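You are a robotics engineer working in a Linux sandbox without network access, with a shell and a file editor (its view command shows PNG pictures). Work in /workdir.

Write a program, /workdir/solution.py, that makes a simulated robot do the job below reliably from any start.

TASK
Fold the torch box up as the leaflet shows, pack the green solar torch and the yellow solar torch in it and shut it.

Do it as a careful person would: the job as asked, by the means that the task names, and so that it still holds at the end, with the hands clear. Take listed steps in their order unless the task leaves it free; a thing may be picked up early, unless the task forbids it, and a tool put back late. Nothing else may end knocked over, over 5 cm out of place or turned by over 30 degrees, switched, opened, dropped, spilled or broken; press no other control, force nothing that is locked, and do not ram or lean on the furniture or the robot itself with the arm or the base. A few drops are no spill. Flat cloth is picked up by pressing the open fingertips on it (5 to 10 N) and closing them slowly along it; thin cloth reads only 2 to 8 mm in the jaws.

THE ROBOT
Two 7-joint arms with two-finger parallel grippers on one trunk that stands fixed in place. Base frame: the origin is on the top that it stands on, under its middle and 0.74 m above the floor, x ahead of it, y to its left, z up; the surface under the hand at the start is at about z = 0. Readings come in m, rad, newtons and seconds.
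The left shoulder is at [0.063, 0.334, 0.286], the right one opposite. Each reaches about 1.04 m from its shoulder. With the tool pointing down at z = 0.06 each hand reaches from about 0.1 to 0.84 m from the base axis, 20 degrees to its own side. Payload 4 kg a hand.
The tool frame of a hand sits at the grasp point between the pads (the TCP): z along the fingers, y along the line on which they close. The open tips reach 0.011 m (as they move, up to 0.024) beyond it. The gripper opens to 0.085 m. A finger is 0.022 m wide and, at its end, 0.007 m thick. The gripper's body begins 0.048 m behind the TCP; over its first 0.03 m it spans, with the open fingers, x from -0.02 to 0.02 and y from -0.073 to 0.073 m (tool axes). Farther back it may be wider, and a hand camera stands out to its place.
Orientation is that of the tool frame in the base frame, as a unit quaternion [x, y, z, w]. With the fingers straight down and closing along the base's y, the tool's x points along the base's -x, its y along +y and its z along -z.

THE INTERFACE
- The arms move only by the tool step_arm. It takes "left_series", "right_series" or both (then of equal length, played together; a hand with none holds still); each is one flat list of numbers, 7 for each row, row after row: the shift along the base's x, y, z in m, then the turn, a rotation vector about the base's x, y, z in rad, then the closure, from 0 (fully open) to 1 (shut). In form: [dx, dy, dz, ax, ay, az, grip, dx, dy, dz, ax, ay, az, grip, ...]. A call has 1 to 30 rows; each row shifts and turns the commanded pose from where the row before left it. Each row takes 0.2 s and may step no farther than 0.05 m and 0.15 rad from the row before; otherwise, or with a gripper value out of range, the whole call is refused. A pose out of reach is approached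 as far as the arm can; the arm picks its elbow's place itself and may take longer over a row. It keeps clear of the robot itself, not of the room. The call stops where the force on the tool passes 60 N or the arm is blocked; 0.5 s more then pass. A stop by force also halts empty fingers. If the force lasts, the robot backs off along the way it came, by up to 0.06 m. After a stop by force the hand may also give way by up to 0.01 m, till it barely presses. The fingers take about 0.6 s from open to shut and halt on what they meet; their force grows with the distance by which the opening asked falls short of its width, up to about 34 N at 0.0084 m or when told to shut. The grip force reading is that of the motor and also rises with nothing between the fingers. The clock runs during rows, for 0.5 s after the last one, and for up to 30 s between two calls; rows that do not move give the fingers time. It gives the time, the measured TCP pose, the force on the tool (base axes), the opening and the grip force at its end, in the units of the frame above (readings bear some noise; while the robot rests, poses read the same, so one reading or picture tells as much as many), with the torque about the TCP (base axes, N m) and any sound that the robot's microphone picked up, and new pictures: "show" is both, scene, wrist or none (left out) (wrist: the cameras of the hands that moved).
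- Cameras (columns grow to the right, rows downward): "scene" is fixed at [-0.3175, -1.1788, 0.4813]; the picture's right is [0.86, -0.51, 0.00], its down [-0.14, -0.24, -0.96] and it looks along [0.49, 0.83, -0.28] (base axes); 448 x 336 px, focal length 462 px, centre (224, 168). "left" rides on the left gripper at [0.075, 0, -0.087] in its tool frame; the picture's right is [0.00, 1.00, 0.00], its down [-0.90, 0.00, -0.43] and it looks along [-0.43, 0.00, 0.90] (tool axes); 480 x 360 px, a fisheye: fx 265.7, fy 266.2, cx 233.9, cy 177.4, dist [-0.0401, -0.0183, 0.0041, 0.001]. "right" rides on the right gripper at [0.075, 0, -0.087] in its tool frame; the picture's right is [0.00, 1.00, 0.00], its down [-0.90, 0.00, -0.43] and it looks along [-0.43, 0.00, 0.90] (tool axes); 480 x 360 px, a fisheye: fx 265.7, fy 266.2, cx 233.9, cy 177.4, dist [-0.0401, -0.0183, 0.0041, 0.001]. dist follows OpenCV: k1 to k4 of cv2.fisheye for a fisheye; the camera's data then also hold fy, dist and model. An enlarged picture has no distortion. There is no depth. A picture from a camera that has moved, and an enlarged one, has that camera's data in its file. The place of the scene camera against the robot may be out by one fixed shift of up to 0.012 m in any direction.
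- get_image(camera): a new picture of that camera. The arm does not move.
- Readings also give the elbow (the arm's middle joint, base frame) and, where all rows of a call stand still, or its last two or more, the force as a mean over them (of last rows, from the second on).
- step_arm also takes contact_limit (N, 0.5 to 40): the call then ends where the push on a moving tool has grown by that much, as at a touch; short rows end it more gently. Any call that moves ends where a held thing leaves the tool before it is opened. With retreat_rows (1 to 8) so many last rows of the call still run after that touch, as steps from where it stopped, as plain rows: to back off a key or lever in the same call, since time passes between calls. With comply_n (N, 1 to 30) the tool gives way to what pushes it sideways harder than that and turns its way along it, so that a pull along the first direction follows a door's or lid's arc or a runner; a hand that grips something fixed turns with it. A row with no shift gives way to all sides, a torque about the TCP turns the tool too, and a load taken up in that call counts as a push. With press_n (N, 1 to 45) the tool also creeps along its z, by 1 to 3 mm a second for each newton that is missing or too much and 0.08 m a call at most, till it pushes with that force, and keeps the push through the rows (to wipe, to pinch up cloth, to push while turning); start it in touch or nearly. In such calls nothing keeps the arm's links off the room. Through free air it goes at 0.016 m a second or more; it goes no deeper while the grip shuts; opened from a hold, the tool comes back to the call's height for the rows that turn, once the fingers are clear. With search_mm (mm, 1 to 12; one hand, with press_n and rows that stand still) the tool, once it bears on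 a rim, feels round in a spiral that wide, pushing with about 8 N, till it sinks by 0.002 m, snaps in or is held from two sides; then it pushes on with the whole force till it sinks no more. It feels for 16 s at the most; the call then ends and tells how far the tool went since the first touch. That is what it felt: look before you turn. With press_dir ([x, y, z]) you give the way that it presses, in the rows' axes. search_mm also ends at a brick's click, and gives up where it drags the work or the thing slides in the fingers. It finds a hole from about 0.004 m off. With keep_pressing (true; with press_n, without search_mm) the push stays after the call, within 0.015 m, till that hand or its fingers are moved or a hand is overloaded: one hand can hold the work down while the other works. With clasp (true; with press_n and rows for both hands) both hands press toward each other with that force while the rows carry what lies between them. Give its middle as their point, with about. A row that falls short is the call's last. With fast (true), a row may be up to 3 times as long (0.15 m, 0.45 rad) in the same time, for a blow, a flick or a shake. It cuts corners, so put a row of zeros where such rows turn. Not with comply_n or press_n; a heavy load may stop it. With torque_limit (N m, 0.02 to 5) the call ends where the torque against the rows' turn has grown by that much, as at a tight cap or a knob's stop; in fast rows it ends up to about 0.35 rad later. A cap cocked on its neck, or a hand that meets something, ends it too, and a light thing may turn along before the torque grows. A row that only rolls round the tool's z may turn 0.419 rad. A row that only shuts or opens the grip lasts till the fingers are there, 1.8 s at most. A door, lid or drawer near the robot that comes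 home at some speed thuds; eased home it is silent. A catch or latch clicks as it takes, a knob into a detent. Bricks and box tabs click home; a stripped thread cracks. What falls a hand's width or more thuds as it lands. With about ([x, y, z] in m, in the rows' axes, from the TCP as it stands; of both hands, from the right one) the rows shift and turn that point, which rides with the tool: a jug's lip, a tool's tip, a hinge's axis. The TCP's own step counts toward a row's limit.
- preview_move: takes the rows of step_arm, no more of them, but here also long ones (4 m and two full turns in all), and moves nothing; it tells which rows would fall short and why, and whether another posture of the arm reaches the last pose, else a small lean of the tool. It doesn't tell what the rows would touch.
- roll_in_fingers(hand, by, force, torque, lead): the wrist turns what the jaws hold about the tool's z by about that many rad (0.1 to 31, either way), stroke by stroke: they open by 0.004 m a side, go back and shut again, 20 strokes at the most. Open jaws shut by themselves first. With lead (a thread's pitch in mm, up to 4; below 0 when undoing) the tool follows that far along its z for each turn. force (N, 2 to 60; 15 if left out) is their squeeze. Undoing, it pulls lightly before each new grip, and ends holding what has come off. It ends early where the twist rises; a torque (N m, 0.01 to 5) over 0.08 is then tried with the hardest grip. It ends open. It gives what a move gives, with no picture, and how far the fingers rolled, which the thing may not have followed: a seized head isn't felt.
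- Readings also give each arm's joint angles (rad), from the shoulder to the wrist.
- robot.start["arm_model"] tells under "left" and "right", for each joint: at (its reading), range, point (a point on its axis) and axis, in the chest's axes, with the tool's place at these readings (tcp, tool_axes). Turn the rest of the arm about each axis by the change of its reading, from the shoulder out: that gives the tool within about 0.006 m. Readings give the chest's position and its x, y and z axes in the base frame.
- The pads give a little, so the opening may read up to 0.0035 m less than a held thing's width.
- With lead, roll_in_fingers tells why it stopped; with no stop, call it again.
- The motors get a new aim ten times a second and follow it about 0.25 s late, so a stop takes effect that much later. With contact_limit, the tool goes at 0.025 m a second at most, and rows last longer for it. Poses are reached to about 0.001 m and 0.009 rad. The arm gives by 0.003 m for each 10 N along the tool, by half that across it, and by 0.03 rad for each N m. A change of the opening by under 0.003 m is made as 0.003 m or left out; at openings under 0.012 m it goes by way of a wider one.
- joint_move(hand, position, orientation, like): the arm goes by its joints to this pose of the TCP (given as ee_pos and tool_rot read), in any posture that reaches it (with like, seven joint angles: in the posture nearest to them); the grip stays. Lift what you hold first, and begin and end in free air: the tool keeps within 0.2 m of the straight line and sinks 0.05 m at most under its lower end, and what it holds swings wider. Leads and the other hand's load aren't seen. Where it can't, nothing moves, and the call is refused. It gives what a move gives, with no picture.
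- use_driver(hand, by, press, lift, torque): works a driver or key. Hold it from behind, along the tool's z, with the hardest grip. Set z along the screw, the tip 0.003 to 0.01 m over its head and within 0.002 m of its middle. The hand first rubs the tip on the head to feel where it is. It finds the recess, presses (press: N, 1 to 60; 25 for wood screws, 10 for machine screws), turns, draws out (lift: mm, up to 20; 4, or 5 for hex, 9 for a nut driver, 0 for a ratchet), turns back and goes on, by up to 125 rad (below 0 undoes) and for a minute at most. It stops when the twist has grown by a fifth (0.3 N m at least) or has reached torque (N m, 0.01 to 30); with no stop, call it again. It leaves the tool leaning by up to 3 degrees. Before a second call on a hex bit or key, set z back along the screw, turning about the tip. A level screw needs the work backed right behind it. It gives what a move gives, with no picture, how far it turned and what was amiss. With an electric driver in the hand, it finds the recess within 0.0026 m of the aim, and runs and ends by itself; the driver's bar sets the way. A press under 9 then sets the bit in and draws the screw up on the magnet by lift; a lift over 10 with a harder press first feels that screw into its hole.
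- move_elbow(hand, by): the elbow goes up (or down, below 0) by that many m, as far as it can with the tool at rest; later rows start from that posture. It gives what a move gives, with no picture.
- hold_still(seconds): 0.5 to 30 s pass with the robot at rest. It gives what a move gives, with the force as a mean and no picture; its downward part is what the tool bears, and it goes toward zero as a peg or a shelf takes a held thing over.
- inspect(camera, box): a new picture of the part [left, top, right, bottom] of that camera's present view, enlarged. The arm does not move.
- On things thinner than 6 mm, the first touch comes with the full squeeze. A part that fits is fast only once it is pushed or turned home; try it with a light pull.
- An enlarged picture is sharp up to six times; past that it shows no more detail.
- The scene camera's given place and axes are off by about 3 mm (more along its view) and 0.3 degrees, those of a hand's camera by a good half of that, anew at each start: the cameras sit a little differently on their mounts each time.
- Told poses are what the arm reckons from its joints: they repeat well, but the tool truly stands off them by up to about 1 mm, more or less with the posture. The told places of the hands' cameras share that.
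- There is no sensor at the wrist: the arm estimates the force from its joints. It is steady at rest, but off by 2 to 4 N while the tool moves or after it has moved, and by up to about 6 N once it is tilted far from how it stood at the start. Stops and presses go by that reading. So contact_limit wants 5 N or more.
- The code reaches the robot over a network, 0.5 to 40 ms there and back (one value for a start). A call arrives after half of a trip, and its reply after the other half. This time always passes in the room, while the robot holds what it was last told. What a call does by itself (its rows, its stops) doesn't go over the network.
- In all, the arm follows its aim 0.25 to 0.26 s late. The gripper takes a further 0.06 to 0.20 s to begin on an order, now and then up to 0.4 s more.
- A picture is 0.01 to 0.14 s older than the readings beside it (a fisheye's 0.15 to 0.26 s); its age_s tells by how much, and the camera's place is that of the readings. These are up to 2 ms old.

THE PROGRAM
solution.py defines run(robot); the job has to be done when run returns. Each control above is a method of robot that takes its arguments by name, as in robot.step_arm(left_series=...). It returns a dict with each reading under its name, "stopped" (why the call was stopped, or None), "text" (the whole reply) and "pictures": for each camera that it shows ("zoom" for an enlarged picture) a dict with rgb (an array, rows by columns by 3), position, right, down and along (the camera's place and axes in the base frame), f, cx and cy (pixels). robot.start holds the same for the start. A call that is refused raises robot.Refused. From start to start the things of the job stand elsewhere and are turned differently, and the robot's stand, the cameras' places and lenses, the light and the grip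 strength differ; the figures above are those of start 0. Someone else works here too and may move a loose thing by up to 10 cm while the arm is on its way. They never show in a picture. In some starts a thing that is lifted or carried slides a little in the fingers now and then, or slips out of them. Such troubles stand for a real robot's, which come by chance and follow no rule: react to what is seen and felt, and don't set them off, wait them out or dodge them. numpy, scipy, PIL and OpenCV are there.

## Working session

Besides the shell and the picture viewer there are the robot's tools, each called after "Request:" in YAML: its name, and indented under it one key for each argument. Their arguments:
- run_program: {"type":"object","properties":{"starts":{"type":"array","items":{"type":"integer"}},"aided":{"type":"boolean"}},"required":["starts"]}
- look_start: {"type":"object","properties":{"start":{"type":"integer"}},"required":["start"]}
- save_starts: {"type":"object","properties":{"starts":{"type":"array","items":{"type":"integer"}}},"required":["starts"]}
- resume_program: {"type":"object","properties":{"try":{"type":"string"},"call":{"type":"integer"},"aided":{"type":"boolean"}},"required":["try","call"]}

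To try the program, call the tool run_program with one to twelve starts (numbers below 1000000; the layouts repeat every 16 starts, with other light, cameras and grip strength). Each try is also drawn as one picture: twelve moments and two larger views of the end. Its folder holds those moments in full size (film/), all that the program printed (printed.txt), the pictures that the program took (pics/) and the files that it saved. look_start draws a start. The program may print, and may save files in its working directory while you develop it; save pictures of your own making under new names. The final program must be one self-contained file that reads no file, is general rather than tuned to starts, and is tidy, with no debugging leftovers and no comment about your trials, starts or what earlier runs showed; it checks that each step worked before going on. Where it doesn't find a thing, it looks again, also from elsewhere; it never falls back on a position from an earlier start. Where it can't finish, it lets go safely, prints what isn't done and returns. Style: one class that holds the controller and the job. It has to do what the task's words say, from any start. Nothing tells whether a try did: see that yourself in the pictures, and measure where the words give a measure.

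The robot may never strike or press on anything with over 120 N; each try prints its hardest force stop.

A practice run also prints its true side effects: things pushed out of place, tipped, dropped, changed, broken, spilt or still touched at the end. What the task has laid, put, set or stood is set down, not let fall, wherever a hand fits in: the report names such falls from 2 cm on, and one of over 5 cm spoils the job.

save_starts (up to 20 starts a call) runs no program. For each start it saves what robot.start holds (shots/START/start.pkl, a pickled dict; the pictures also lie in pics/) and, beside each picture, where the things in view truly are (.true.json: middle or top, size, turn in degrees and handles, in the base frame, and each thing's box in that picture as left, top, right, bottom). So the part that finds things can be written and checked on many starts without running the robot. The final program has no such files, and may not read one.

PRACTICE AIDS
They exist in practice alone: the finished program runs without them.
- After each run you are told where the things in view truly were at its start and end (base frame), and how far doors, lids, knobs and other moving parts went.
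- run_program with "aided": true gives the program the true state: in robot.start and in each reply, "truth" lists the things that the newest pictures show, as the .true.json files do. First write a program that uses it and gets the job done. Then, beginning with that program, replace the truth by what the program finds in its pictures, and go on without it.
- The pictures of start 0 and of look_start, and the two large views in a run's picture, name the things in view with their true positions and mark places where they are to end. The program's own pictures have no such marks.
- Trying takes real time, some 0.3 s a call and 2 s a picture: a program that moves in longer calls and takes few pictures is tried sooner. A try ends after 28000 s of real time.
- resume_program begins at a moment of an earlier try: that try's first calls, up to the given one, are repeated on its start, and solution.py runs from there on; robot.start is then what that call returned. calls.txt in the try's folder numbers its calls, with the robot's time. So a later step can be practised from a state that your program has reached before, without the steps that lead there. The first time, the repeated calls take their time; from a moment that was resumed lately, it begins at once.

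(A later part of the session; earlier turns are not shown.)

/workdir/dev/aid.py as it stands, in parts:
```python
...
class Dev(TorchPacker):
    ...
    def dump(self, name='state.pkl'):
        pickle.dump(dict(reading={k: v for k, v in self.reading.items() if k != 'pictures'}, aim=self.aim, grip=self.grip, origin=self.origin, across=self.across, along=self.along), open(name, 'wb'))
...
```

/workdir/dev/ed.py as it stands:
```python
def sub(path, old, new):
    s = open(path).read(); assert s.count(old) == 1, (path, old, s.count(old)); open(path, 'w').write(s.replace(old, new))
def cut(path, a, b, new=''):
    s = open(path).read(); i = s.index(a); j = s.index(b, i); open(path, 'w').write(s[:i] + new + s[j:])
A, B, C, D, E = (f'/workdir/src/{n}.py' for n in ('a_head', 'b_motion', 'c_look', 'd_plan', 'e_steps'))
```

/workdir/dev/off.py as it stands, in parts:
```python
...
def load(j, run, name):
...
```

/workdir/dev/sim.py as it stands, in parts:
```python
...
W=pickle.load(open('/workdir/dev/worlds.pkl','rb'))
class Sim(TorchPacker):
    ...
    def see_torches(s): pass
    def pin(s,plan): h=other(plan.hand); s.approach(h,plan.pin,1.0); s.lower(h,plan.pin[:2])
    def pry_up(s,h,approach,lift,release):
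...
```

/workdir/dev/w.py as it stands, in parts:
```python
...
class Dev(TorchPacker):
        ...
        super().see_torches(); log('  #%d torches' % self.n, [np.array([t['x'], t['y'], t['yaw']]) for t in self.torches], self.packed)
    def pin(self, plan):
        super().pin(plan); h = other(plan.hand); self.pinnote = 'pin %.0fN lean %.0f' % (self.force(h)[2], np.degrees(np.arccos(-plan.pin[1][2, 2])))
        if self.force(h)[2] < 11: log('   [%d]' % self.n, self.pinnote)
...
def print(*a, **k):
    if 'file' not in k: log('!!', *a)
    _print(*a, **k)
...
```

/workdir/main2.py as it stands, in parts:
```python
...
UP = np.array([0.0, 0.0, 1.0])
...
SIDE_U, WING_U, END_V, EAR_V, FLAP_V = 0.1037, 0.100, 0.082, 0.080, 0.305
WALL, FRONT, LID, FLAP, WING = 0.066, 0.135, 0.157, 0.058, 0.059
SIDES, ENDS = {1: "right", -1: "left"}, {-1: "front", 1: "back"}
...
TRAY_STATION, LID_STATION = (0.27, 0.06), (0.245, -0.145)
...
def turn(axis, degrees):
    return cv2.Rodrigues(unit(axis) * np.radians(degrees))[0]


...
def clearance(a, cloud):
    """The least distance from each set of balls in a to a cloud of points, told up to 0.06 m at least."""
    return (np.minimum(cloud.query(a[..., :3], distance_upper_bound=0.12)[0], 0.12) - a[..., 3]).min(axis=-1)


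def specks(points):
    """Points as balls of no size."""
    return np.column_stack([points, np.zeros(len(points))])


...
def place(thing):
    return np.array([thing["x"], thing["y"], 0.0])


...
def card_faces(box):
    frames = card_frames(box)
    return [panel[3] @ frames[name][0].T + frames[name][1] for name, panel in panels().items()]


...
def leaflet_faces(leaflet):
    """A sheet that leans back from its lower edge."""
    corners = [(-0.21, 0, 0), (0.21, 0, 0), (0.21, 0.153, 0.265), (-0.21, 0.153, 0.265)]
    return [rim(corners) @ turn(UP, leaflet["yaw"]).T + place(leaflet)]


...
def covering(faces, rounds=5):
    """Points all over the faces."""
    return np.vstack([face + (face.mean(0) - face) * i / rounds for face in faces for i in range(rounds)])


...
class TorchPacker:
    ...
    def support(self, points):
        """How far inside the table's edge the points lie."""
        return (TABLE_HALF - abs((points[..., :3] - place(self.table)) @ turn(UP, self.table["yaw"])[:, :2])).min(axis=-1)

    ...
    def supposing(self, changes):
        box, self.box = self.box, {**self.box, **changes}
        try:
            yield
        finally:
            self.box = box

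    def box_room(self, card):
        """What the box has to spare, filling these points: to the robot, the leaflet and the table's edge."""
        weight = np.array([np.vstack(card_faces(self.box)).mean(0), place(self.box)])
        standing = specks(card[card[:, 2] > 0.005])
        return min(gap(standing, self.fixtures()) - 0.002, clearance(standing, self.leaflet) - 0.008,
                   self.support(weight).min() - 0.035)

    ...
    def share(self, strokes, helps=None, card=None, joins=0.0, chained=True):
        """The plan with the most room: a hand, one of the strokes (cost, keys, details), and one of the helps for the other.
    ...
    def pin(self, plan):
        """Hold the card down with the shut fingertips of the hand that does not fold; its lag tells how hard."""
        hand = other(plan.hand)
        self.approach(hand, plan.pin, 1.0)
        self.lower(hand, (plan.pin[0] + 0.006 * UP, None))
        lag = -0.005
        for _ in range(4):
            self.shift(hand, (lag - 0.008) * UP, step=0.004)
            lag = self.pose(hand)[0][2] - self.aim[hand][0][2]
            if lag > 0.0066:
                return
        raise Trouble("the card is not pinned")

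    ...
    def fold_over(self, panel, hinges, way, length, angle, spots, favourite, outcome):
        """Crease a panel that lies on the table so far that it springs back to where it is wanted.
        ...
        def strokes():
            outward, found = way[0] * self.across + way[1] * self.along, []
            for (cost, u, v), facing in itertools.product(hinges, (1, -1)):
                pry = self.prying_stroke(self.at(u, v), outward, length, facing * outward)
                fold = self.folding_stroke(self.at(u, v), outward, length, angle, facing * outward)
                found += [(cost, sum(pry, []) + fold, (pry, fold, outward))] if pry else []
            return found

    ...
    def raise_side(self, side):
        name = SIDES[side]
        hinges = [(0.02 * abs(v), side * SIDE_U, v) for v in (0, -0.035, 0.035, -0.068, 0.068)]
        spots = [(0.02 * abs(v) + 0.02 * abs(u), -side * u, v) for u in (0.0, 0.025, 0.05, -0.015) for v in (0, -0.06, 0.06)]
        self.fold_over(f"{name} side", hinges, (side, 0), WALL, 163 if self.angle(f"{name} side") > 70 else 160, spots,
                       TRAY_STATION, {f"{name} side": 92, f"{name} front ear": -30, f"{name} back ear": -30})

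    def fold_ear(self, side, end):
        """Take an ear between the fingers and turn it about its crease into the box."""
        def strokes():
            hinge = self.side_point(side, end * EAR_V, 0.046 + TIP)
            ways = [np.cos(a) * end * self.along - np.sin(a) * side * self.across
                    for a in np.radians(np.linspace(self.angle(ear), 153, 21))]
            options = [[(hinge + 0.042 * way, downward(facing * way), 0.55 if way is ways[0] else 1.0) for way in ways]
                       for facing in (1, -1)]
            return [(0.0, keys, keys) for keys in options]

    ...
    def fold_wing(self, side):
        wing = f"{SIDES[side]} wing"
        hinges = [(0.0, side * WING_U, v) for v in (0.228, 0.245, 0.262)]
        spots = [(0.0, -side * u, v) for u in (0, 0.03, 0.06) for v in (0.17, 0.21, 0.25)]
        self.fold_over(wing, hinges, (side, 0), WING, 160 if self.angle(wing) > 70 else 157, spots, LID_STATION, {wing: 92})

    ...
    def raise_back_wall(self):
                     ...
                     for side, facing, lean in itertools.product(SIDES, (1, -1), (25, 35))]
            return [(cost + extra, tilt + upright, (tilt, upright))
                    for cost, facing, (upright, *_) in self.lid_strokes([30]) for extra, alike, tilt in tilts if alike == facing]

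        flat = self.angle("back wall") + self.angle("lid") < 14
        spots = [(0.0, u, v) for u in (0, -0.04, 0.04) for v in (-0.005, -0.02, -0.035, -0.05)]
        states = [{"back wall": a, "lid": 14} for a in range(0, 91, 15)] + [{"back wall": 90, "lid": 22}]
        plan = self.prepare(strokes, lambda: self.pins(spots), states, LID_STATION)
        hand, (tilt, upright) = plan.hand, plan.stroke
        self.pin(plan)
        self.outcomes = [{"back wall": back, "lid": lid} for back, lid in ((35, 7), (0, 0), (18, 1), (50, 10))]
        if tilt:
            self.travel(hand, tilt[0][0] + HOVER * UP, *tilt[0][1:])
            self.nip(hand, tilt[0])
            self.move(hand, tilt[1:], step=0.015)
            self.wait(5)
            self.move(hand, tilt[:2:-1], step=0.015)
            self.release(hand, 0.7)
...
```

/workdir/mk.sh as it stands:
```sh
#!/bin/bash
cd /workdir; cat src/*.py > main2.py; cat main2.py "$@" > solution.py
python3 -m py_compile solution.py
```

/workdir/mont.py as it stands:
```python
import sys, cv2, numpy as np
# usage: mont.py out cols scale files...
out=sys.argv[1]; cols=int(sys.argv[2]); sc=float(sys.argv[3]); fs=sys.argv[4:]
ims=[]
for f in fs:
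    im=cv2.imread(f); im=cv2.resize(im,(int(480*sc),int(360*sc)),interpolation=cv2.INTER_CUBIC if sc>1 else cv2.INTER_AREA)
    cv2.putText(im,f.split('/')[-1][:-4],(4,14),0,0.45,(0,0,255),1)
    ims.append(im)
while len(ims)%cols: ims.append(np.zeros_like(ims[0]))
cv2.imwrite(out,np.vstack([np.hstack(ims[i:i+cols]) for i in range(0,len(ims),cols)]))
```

```bash
cd /workdir; PYTHONPATH=dev python3 - <<'EOF'
from ed import *
sub(E, '''    def pin(self, plan):''', '''    def pin(self, plan, wanted=0.008):''')
sub(E, '''(lag - 0.008) * UP''', '''(lag - wanted) * UP''')
sub(E, '''            if lag > 0.0066:''', '''            if lag > wanted - 0.0014:''')
sub(E, '''        hand, (tilt, upright) = plan.hand, plan.stroke
        self.pin(plan)''', '''        hand, (tilt, upright) = plan.hand, plan.stroke
        self.pin(plan, 0.005)''')
EOF
sed -i 's/def pin(self, plan):/def pin(self, plan, *a):/; s/super().pin(plan);/super().pin(plan, *a);/' dev/w.py; sed -i 's/def pin(s,plan):/def pin(s,plan,*a):/' dev/sim.py; ./mk.sh dev/w.py; ls shots/8/pics; python3 -c "
import pickle; W=pickle.load(open('dev/worlds.pkl','rb'))
for n in range(16): print(n, {k:round(v,3) for k,v in W[n]['box'].items()}, [{k:round(v,2) for k,v in t.items()} for t in W[n]['torches']], W[n]['x'])"; python3 mont.py a.png 3 1.0 shots/8/pics/*.png
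```

```text
000_left.json
000_left.png
000_left.true.json
000_right.json
000_right.png
000_right.true.json
000_scene.json
000_scene.png
000_scene.true.json
0 {'x': 0.174, 'y': -0.157, 'yaw': 10.0} [{'x': 0.27, 'y': 0.23, 'yaw': -23.0}, {'x': 0.26, 'y': -0.46, 'yaw': 18.0}] (np.float64(-0.050000000000000044), np.float64(0.65))
1 {'x': 0.193, 'y': -0.121, 'yaw': -166.0} [{'x': 0.12, 'y': -0.63, 'yaw': 212.0}, {'x': 0.21, 'y': 0.14, 'yaw': 158.0}] (np.float64(-0.32999999999999996), np.float64(0.3750000000000001))
2 {'x': 0.216, 'y': -0.157, 'yaw': -179.0} [{'x': 0.16, 'y': -0.54, 'yaw': 165.0}, {'x': 0.18, 'y': 0.19, 'yaw': 163.0}] (np.float64(-0.365), np.float64(0.36))
3 {'x': 0.167, 'y': -0.128, 'yaw': 5.0} [{'x': 0.23, 'y': 0.31, 'yaw': 10.0}, {'x': 0.24, 'y': -0.36, 'yaw': 15.0}] (np.float64(-0.06000000000000005), np.float64(0.6449999999999999))
4 {'x': 0.114, 'y': 0.154, 'yaw': 173.0} [{'x': 0.24, 'y': -0.26, 'yaw': 187.0}, {'x': 0.21, 'y': 0.52, 'yaw': 154.0}] (np.float64(-0.365), np.float64(0.35))
5 {'x': 0.208, 'y': -0.145, 'yaw': 168.0} [{'x': 0.12, 'y': -0.58, 'yaw': 209.0}, {'x': 0.18, 'y': 0.19, 'yaw': 209.0}] (np.float64(-0.35), np.float64(0.35))
6 {'x': 0.193, 'y': -0.043, 'yaw': 166.0} [{'x': 0.21, 'y': -0.57, 'yaw': 165.0}, {'x': 0.07, 'y': 0.2, 'yaw': 189.0}] (np.float64(-0.35), np.float64(0.3550000000000001))
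7 {'x': 0.097, 'y': -0.155, 'yaw': -177.0} [{'x': 0.19, 'y': -0.62, 'yaw': 152.0}, {'x': 0.03, 'y': 0.17, 'yaw': 185.0}] (np.float64(-0.395), np.float64(0.30999999999999994))
8 {'x': 0.0, 'y': 0.175, 'yaw': 172.0} [{'x': 0.05, 'y': -0.22, 'yaw': 190.0}, {'x': 0.04, 'y': 0.49, 'yaw': 140.0}] (np.float64(-0.52), np.float64(0.19499999999999995))
9 {'x': 0.267, 'y': -0.111, 'yaw': 180.0} [{'x': 0.15, 'y': -0.59, 'yaw': 208.0}, {'x': 0.23, 'y': 0.12, 'yaw': 198.0}] (np.float64(-0.29500000000000004), np.float64(0.41000000000000003))
10 {'x': 0.202, 'y': -0.167, 'yaw': 164.0} [{'x': 0.17, 'y': -0.56, 'yaw': 156.0}, {'x': 0.2, 'y': 0.17, 'yaw': 154.0}] (np.float64(-0.29500000000000004), np.float64(0.4049999999999999))
11 {'x': 0.215, 'y': -0.152, 'yaw': 159.0} [{'x': 0.23, 'y': -0.55, 'yaw': 190.0}, {'x': 0.18, 'y': 0.19, 'yaw': 202.0}] (np.float64(-0.30000000000000004), np.float64(0.4149999999999999))
12 {'x': 0.244, 'y': -0.089, 'yaw': 166.0} [{'x': 0.25, 'y': -0.55, 'yaw': 210.0}, {'x': 0.24, 'y': 0.2, 'yaw': 176.0}] (np.float64(-0.30500000000000005), np.float64(0.4))
13 {'x': 0.256, 'y': -0.193, 'yaw': 161.0} [{'x': 0.2, 'y': -0.54, 'yaw': 190.0}, {'x': 0.17, 'y': 0.2, 'yaw': 169.0}] (np.float64(-0.28500000000000003), np.float64(0.4149999999999999))
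14 {'x': 0.096, 'y': -0.156, 'yaw': 0.0} [{'x': 0.23, 'y': 0.36, 'yaw': 14.0}, {'x': 0.27, 'y': -0.43, 'yaw': -33.0}] (np.float64(-0.06500000000000006), np.float64(0.6350000000000001))
15 {'x': 0.222, 'y': -0.085, 'yaw': -167.0} [{'x': 0.15, 'y': -0.55, 'yaw': 208.0}, {'x': 0.28, 'y': 0.18, 'yaw': 155.0}] (np.float64(-0.29000000000000004), np.float64(0.41000000000000003))
```

Request:
look_start:
  start: 8

```text
time: 0.0
left_ee_pos: [0.4059, 0.4313, 0.2995]
left_tool_rot: [0.0, 1.0, 0.0, 0.0]
left_ft_force: [0.0, 0.0, 0.0]
left_ft_torque: [0.0, 0.0, 0.0]
left_grip_width: 0.0852
left_grasp_force: 0.2
left_joint angles: [0.147, 0.145, 0.508, 1.742, -0.073, 1.274, -2.763]
left_elbow: [0.1239, 0.3269, 0.7019]
right_ee_pos: [0.3756, 0.0207, 0.2453]
right_tool_rot: [0.0, 1.0, 0.0, 0.0]
right_ft_force: [0.0, 0.0, 0.0]
right_ft_torque: [0.0, 0.0, 0.0]
right_grip_width: 0.0852
right_grasp_force: 0.1
right_joint angles: [0.815, 0.438, -0.031, 1.497, 0.014, 1.206, 2.293]
right_elbow: [0.1862, -0.204, 0.667]
chest position: [0.0001, 0.0001, 0.2858]
chest axes: [[1.0, -0.0002, 0.0], [0.0002, 1.0, 0.0], [0.0, 0.0, 1.0]]
pictures: runs/064_start8/pics/000_scene.png, runs/064_start8/pics/000_right.png, runs/064_start8/pics/000_left.png
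```

View /workdir/runs/064_start8/pics/000_scene.png

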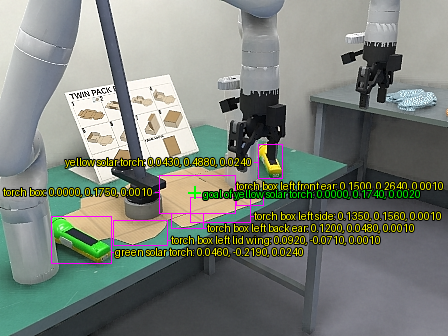

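```bash
cd /workdir; python3 - <<'EOF'
import json
for c in ('scene',):
    t=json.load(open(f'shots/8/pics/000_{c}.true.json'))
    for x in (t if isinstance(t,list) else t.get('things',t)): 
        if 'torch box ' not in x['name']: print({k:v for k,v in x.items() if k in('name','centre','size','yaw')})
EOF
ls runs | grep -i "start8\|start24"; cat dev/rooms.py
```

```text
{'name': 'torch box', 'centre': [0.0, 0.175, 0.001], 'size': [0.207, 0.164, 0.002], 'yaw': 172.0}
{'name': 'green solar torch', 'centre': [0.046, -0.219, 0.024], 'size': [0.06, 0.06, 0.171], 'yaw': 100.0}
{'name': 'yellow solar torch', 'centre': [0.043, 0.488, 0.024], 'size': [0.06, 0.06, 0.171], 'yaw': 50.0}
043_start8
064_start8
exec(open('/workdir/dev/sim.py').read().split("if __name__")[0])
class Got(Exception): pass
SU=lambda s:{f'{SIDES[s]} side':92,f'{SIDES[s]} front ear':-30,f'{SIDES[s]} back ear':-30}
EARS={f'{a} {b} ear':87 for a in SIDES.values() for b in ENDS.values()}
TRAY={**SU(1),**SU(-1),**EARS,'front wall':90,'wall top':90,'inner wall':90}
def spec(j,name):
    f=j.far; W_=lambda s:{f'{SIDES[s]} wing':92}
    folds,fn={'far':({},lambda:j.raise_side(f)),'near':(SU(f),lambda:j.raise_side(-f)),
      'earfb':({**SU(1),**SU(-1)},lambda:j.fold_ear(f,1)),'earnb':({**SU(1),**SU(-1)},lambda:j.fold_ear(-f,1)),'earff':({**SU(1),**SU(-1)},lambda:j.fold_ear(f,-1)),'earnf':({**SU(1),**SU(-1)},lambda:j.fold_ear(-f,-1)),
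      'front':({**SU(1),**SU(-1),**EARS},j.roll_front_wall),'flap':(TRAY,j.fold_flap),'wingf':({**TRAY,'flap':57},lambda:j.fold_wing(f)),'wingn':({**TRAY,'flap':57,**W_(f)},lambda:j.fold_wing(-f)),
      'back':({**TRAY,'flap':57,**W_(1),**W_(-1)},j.raise_back_wall),'shut':({**TRAY,'flap':57,**W_(1),**W_(-1),'back wall':35,'lid':7},j.shut_lid)}[name]
    j.box={**{k:j.box[k] for k in ('x','y','yaw')},**folds}
    def grab(*a): j.args=a; raise Got
    j.prepare=grab
    try: fn()
    except Got: pass
    del j.prepare
    return j.args
def roomer(j,name):
    strokes,spots,states,fav=spec(j,name)
    local=np.vstack([covering(card_faces({**j.box,**st,'x':0,'y':0,'yaw':0})) for st in [{},*states]]); local=local[np.unique((local/0.006).round(),axis=0,return_index=True)[1]]
    def f(x,l,spin):
        pose=j.station((x,l)); pose['yaw']+=spin*-np.sign(j.along[1])
        with j.supposing(pose):
            card=local@turn(UP,j.box['yaw']).T+place(j.box)
            if j.box_room(card)<=0: return '  #'
            p=j.share(strokes(),spots,card); return '%s%2.0f'%(p.hand[0],p.room*1000) if p else '  .'
    return f
if __name__=='__main__':
    n=int(sys.argv[1]); ls=eval(sys.argv[3]); xs=eval(sys.argv[4]); spins=eval(sys.argv[5])
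    for name in sys.argv[2].split(','):
        j=Sim(n); f=roomer(j,name); t=time.time()
        print(name,'lid-shift',ls,'spins (+ = lid outward)',spins)
        for x in xs: print(' x %.3f'%x,' | '.join(' '.join(f(x,l,sp) for l in ls) for sp in spins),flush=True)
        print('  %.0f s'%(time.time()-t))
```

```bash
cd /workdir; export OMP_NUM_THREADS=1 OPENBLAS_NUM_THREADS=1; grep "survey" runs/043_start8/printed.txt | head -2; cat > dev/map8.py <<'EOF'
exec(open('/workdir/dev/sim.py').read().split("if __name__")[0])
class Got(Exception): pass
SU=lambda s:{f'{SIDES[s]} side':92,f'{SIDES[s]} front ear':-30,f'{SIDES[s]} back ear':-30}
EARS={f'{a} {b} ear':87 for a in SIDES.values() for b in ENDS.values()}
TRAY={**SU(1),**SU(-1),**EARS,'front wall':90,'wall top':90,'inner wall':90}
def make():
    j=Sim(8); j.table=dict(x=-0.14,y=0.094,yaw=0); j.leaflet=cKDTree(covering(leaflet_faces(dict(x=-0.176,y=0.094,yaw=90)),12)); j.torches=[]; return j
def spec(j,name):
    W_=lambda s:{f'{SIDES[s]} wing':92}; B={**SU(1),**SU(-1)}
    folds,fn={'L1':({},lambda:j.raise_side(-1)),'R2':(SU(-1),lambda:j.raise_side(1)),
      'eLb':(B,lambda:j.fold_ear(-1,1)),'eRb':({**B,'left back ear':87},lambda:j.fold_ear(1,1)),'eLf':({**B,'left back ear':87,'right back ear':87},lambda:j.fold_ear(-1,-1)),'eRf':({**B,**EARS,'right front ear':-30},lambda:j.fold_ear(1,-1)),
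      'front':({**B,**EARS},j.roll_front_wall),'flap':(TRAY,j.fold_flap),'wL':({**TRAY,'flap':57},lambda:j.fold_wing(-1)),'wR':({**TRAY,'flap':57,**W_(-1)},lambda:j.fold_wing(1)),
      'back':({**TRAY,'flap':57,**W_(1),**W_(-1)},j.raise_back_wall),'shut':({**TRAY,'flap':57,**W_(1),**W_(-1),'back wall':35,'lid':7},j.shut_lid)}[name]
    j.box={**{k:j.box[k] for k in ('x','y','yaw')},**folds}
    def grab(*a,**k): j.args=(*a,k.get('joins',0.0)); raise Got
    j.prepare=grab
    try: fn()
    except Got: pass
    del j.prepare
    return j.args
def scan(name,xs=np.arange(-0.02,0.27,0.02),ys=np.arange(-0.3,0.37,0.03),yaws=range(0,360,15)):
    j=make(); strokes,helps,states,fav,joins=spec(j,name); t=time.time()
    local=np.vstack([covering(card_faces({**j.box,**st,'x':0,'y':0,'yaw':0})) for st in [{},*states]]); local=local[np.unique((local/0.008).round(),axis=0,return_index=True)[1]]
    flat=local[local[:,2]<0.005]; res={}; n=0
    for yaw in yaws:
        for x in xs:
            for y in ys:
                with j.supposing(dict(x=x,y=y,yaw=yaw)):
                    if j.support(place(j.box))<-0.06: continue
                    card=local@turn(UP,yaw).T+place(j.box)
                    if j.box_room(card)<=-0.0 or clearance(specks(card[::3]),j.leaflet)<0.006: continue
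                    n+=1; p=j.share(strokes(),helps,card,joins)
                    if p: res[round(x,3),round(y,3),yaw]=p.room,p.hand
    pickle.dump(res,open(f'/tmp/map_{name}.pkl','wb'))
    out=[]
    for yaw in yaws:
        r=[(v[0],k,v[1]) for k,v in res.items() if k[2]==yaw]
        if r: b=max(r); out.append('%d:%s%.0f(%.2f,%.2f)n%d'%(yaw,b[2][0],b[0]*1000,b[1][0],b[1][1],len(r)))
    print(name,n,'%.0fs'%(time.time()-t),' '.join(out),flush=True)
if __name__=='__main__':
    for name in sys.argv[1:]: scan(name)
EOF
(timeout 560 python3 dev/map8.py L1 R2 eLb eRb eLf eRf > /tmp/m1.txt 2>&1 &); timeout 560 python3 dev/map8.py front flap wL wR back shut; cat /tmp/m1.txt
```

```text
front 162 109s 15:l20(0.16,0.12)n8 30:l24(0.16,0.06)n13 45:r26(0.16,-0.18)n21 90:r15(0.14,-0.15)n1 105:r21(0.16,-0.12)n3 120:r26(0.16,-0.09)n9 135:l26(0.16,0.18)n27 150:r24(0.16,-0.06)n13 165:r20(0.16,-0.12)n8
flap 762 84s 0:l20(0.10,0.30)n10 15:r19(0.10,-0.18)n10 30:l25(0.12,-0.15)n8 45:l20(0.16,-0.09)n5 60:l1(0.10,0.33)n2 75:r3(0.10,-0.30)n2 105:r5(0.08,-0.30)n6 120:r7(0.06,-0.30)n5 135:r23(0.16,0.09)n8 150:r25(0.12,0.15)n9 165:l19(0.10,0.18)n11 180:r20(0.10,-0.30)n10 195:r30(0.14,0.21)n26 210:r30(0.14,0.21)n41 225:l30(0.12,0.18)n38 240:l30(0.08,0.36)n26 255:l30(0.04,0.36)n17 270:l30(0.00,0.03)n6 285:r30(0.04,-0.30)n18 300:l30(0.08,0.15)n24 315:l30(0.12,0.15)n37 330:l30(0.14,0.15)n40 345:l30(0.14,-0.15)n25
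wL 625 73s 0:l9(0.02,-0.15)n9 60:r10(0.16,-0.18)n3 75:r7(0.16,-0.06)n2 105:r9(0.06,-0.30)n3 120:r1(0.08,-0.30)n3 135:l21(0.14,0.09)n5 150:l30(0.16,0.09)n8 165:l30(0.16,0.09)n13 180:r30(0.16,0.18)n18 195:l30(0.14,0.15)n24 210:l30(0.14,0.21)n44 225:l30(0.10,0.36)n31 240:l30(0.06,0.36)n20 255:l30(0.04,-0.30)n15 270:l30(0.00,-0.03)n6 285:r29(0.02,-0.18)n9 300:l30(0.04,0.36)n8 315:l27(0.02,0.36)n8 330:r30(0.10,-0.15)n15 345:r30(0.14,-0.15)n14
wR 524 59s 0:r30(0.16,-0.06)n10 15:r21(0.04,-0.12)n8 30:r18(0.12,-0.12)n6 45:r21(0.14,-0.09)n4 60:l3(0.10,0.33)n2 75:l13(0.10,0.36)n2 105:l7(0.16,0.06)n2 120:r2(0.16,-0.09)n1 165:r6(-0.02,-0.00)n1 180:r9(0.02,0.15)n8 195:l23(0.14,0.15)n10 210:l23(0.08,0.18)n7 225:r12(0.06,-0.30)n3 240:r13(0.02,0.33)n5 255:l29(0.02,0.18)n7 270:r28(0.00,0.03)n6 285:l30(0.02,-0.00)n17 300:r30(0.06,-0.15)n15 315:l30(0.10,0.12)n20 330:l30(0.14,0.09)n28 345:l30(0.14,-0.09)n10
back 89 110s 210:r11(0.14,-0.15)n8 225:l12(0.12,0.15)n11 240:r15(0.06,0.15)n3 255:r21(-0.02,0.18)n8 285:l21(-0.02,-0.18)n8 300:l15(0.06,-0.15)n3 315:r12(0.12,-0.15)n10 330:l11(0.14,0.15)n8
shut 98 86s 225:r9(0.12,0.12)n3 240:r8(0.12,0.12)n1 255:l6(-0.02,0.18)n3 270:l5(0.12,0.15)n2 285:r6(-0.02,-0.18)n3 300:l8(0.12,-0.12)n1 315:l9(0.12,-0.12)n3
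L1 1073 203s 0:l1(0.02,0.18)n2 45:r9(0.10,0.27)n5 60:r17(0.16,0.24)n3 90:l23(0.12,-0.09)n4 120:r30(0.16,0.21)n13 135:r30(0.16,0.33)n34 150:r30(0.16,0.36)n80 165:l30(0.16,0.15)n126 180:l30(0.16,0.12)n120 195:r30(0.16,0.24)n121 210:l30(0.14,0.15)n83 225:l30(0.12,0.09)n40 240:l30(0.12,0.03)n28 255:r24(0.06,0.09)n26 270:r23(0.12,0.09)n13 285:l13(0.12,-0.27)n8 300:l14(0.12,-0.27)n8 315:l9(0.10,-0.27)n2 330:l4(0.04,0.09)n1
R2 519 97s 0:l30(0.16,0.03)n40 15:l30(0.16,0.12)n33 30:l30(0.16,0.15)n21 45:l30(0.16,0.15)n11 75:l24(0.14,-0.30)n2 90:l8(0.12,-0.30)n1 105:l13(0.12,-0.27)n6 120:l17(0.16,-0.24)n9 135:l9(0.10,-0.27)n5 180:l1(0.02,0.18)n2 210:r11(0.04,-0.12)n2 225:r9(0.10,0.27)n4 240:r12(0.12,0.27)n8 255:r13(0.12,0.27)n5 270:r8(0.12,0.30)n3 285:l19(0.12,-0.00)n8 300:l28(0.12,0.06)n8 315:r30(0.12,0.06)n19 330:l30(0.14,0.09)n32 345:r30(0.14,-0.09)n43
eLb 994 30s 0:r8(0.16,0.03)n2 15:r9(0.16,0.06)n1 30:r6(0.16,0.09)n1 45:l9(0.16,-0.15)n4 135:l29(0.16,0.18)n13 150:l9(0.16,0.12)n2 165:r19(0.10,0.12)n18 180:r30(0.16,0.06)n43 195:r30(0.16,0.21)n49 210:r30(0.14,0.27)n45 225:r30(0.12,0.27)n28 240:r30(0.12,0.24)n20 255:l30(0.12,-0.00)n13 270:r30(0.12,0.06)n14 285:r30(0.08,0.06)n14 300:l30(0.12,-0.24)n12 315:l11(0.12,-0.24)n6 345:l1(0.08,-0.27)n2
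eRb 958 29s 0:l30(0.16,0.03)n49 15:l30(0.16,-0.09)n17 30:r9(0.16,-0.12)n3 45:r29(0.16,-0.18)n14 105:l6(0.16,-0.18)n1 120:r17(0.16,0.15)n6 135:r9(0.16,0.15)n4 150:r16(0.00,-0.09)n4 165:r15(-0.02,-0.06)n5 180:r15(-0.02,-0.03)n3 195:r1(0.08,0.27)n2 225:r16(0.14,0.24)n7 240:r30(0.12,0.24)n15 255:l30(0.08,-0.06)n18 270:l30(0.12,0.06)n14 285:l30(0.12,0.09)n13 300:r30(0.12,0.18)n20 315:r30(0.12,0.15)n39 330:r30(0.14,0.15)n51 345:l30(0.14,-0.09)n50
eLf 784 28s 0:l8(0.16,-0.03)n2 15:r0(0.08,0.30)n1 45:r22(0.16,0.21)n7 60:r24(0.16,0.27)n1 90:l30(0.16,-0.15)n1 105:l30(0.16,-0.15)n2 120:l30(0.16,0.03)n15 135:r30(0.16,0.21)n26 150:l30(0.16,0.09)n24 165:l30(0.16,-0.03)n26 180:l30(0.16,0.03)n25 195:l30(0.16,-0.15)n15 210:r7(0.14,-0.15)n4 225:r6(0.10,-0.03)n3 240:r23(0.10,-0.00)n4 255:r17(0.12,-0.00)n3 270:r14(0.12,0.06)n2 285:r13(0.00,-0.18)n2 300:r2(0.00,-0.18)n1 345:l9(0.16,-0.06)n1
eRf 661 26s 0:r30(0.16,0.18)n35 15:r30(0.16,0.21)n35 30:r30(0.16,0.21)n30 45:r30(0.16,0.24)n18 60:l30(0.16,-0.00)n7 90:l30(0.12,-0.15)n1 105:l30(0.16,-0.12)n3 120:l30(0.16,-0.15)n9 135:l22(0.16,-0.21)n7 165:l2(-0.02,-0.00)n2 180:l15(-0.02,0.03)n3 195:r9(0.16,0.06)n1 225:l1(0.14,-0.18)n1 255:l5(0.12,-0.12)n1 330:l7(0.14,0.15)n4 345:r28(0.14,0.12)n17
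```

```bash
cd /workdir; export OMP_NUM_THREADS=1 OPENBLAS_NUM_THREADS=1
cat > /tmp/t.py <<'EOF'
exec(open('/workdir/dev/map8.py').read().split("if __name__=='__main__':\n    for name")[0])
for angle in (90,100,110,120,130,140,160):
  for wide in (0,1):
    j=make(); side=-1; name='left'
    hinges = [(0.02 * abs(v), side * SIDE_U, v) for v in (0, -0.035, 0.035, -0.068, 0.068)]
    spots = [(0.02 * abs(v) + 0.02 * abs(u), -side * u, v) for u in (0.0, 0.025, 0.05, -0.015)+((0.075,-0.04) if wide else ()) for v in (0, -0.06, 0.06)]
    def grab(*a,**k): j.args=a; raise Got
    j.prepare=grab
    try: j.fold_over('left side',hinges,(side,0),WALL,angle,spots,TRAY_STATION,{})
    except Got: pass
    strokes,helps,states,fav=j.args
    card=np.vstack([covering(card_faces({**j.box,**st})) for st in [{},*states]])
    p=j.share(strokes(),helps,card)
    print(angle,wide,'box room %.3f'%j.box_room(card), p and (p.hand,round(p.room,3),p.pin[0],p.stroke[1][0][0]))
EOF
python3 /tmp/t.py; python3 - <<'EOF'
import pickle
for n in ('L1',):
    r=pickle.load(open(f'/tmp/map_{n}.pkl','rb'))
    for yaw in (165,180):
        print(yaw,[(k[0],k[1],round(v[0]*1000)) for k,v in r.items() if k[2]==yaw and k[0]<0.07 and k[1]>0.05])
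EOF
```

```text
90 0 box room 0.018 ('right', 0.03, array([-0.008,  0.169,  0.029]), array([0.189, 0.148, 0.027]))
90 1 box room 0.018 ('right', 0.03, array([-0.008,  0.169,  0.029]), array([0.189, 0.148, 0.027]))
100 0 box room 0.009 ('right', 0.03, array([-0.008,  0.169,  0.029]), array([0.189, 0.148, 0.027]))
100 1 box room 0.009 ('right', 0.03, array([-0.008,  0.169,  0.029]), array([0.189, 0.148, 0.027]))
110 0 box room 0.000 ('right', 0.03, array([-0.008,  0.169,  0.029]), array([0.189, 0.148, 0.027]))
110 1 box room 0.000 ('right', 0.03, array([-0.008,  0.169,  0.029]), array([0.189, 0.148, 0.027]))
120 0 box room -0.008 ('right', 0.03, array([-0.033,  0.172,  0.029]), array([0.189, 0.148, 0.027]))
120 1 box room -0.008 ('right', 0.03, array([-0.033,  0.172,  0.029]), array([0.189, 0.148, 0.027]))
130 0 box room -0.014 ('right', 0.03, array([-0.008,  0.169,  0.029]), array([0.184, 0.114, 0.027]))
130 1 box room -0.014 ('right', 0.03, array([-0.008,  0.169,  0.029]), array([0.184, 0.114, 0.027]))
140 0 box room -0.017 ('right', 0.03, array([-0.008,  0.169,  0.029]), array([0.184, 0.114, 0.027]))
140 1 box room -0.017 ('right', 0.03, array([-0.008,  0.169,  0.029]), array([0.184, 0.114, 0.027]))
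160 0 box room -0.019 ('right', 0.03, array([-0.033,  0.172,  0.029]), array([0.184, 0.114, 0.027]))
160 1 box room -0.019 ('right', 0.03, array([-0.033,  0.172,  0.029]), array([0.184, 0.114, 0.027]))
165 [(np.float64(0.04), np.float64(0.06), 16), (np.float64(0.06), np.float64(0.06), 10), (np.float64(0.06), np.float64(0.09), 30), (np.float64(0.06), np.float64(0.12), 19), (np.float64(0.06), np.float64(0.15), 30), (np.float64(0.06), np.float64(0.18), 26), (np.float64(0.06), np.float64(0.21), 30), (np.float64(0.06), np.float64(0.24), 21), (np.float64(0.06), np.float64(0.27), 5)]
180 [(np.float64(0.02), np.float64(0.06), 30), (np.float64(0.02), np.float64(0.09), 30), (np.float64(0.02), np.float64(0.12), 30), (np.float64(0.06), np.float64(0.06), 30), (np.float64(0.06), np.float64(0.09), 25), (np.float64(0.06), np.float64(0.12), 30), (np.float64(0.06), np.float64(0.15), 25), (np.float64(0.06), np.float64(0.18), 30)]
```

```bash
cd /workdir && ls && cat mk.sh && wc -l src/*.py
```

```text
__pycache__
a.png
b.png
dev
dump.py
gripview.py
lg.sh
m_scene.png
main.py
main2.py
mk.sh
mont.py
montage.py
ortho.py
pics
res.sh
runs
shots
solution.py
src
start0
topdown.py
tv.py
#!/bin/bash
cd /workdir; cat src/*.py > main2.py; cat main2.py "$@" > solution.py
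python3 -m py_compile solution.py
  366 src/a_head.py
  246 src/b_motion.py
  171 src/c_look.py
  169 src/d_plan.py
  519 src/e_steps.py
 1471 total
```

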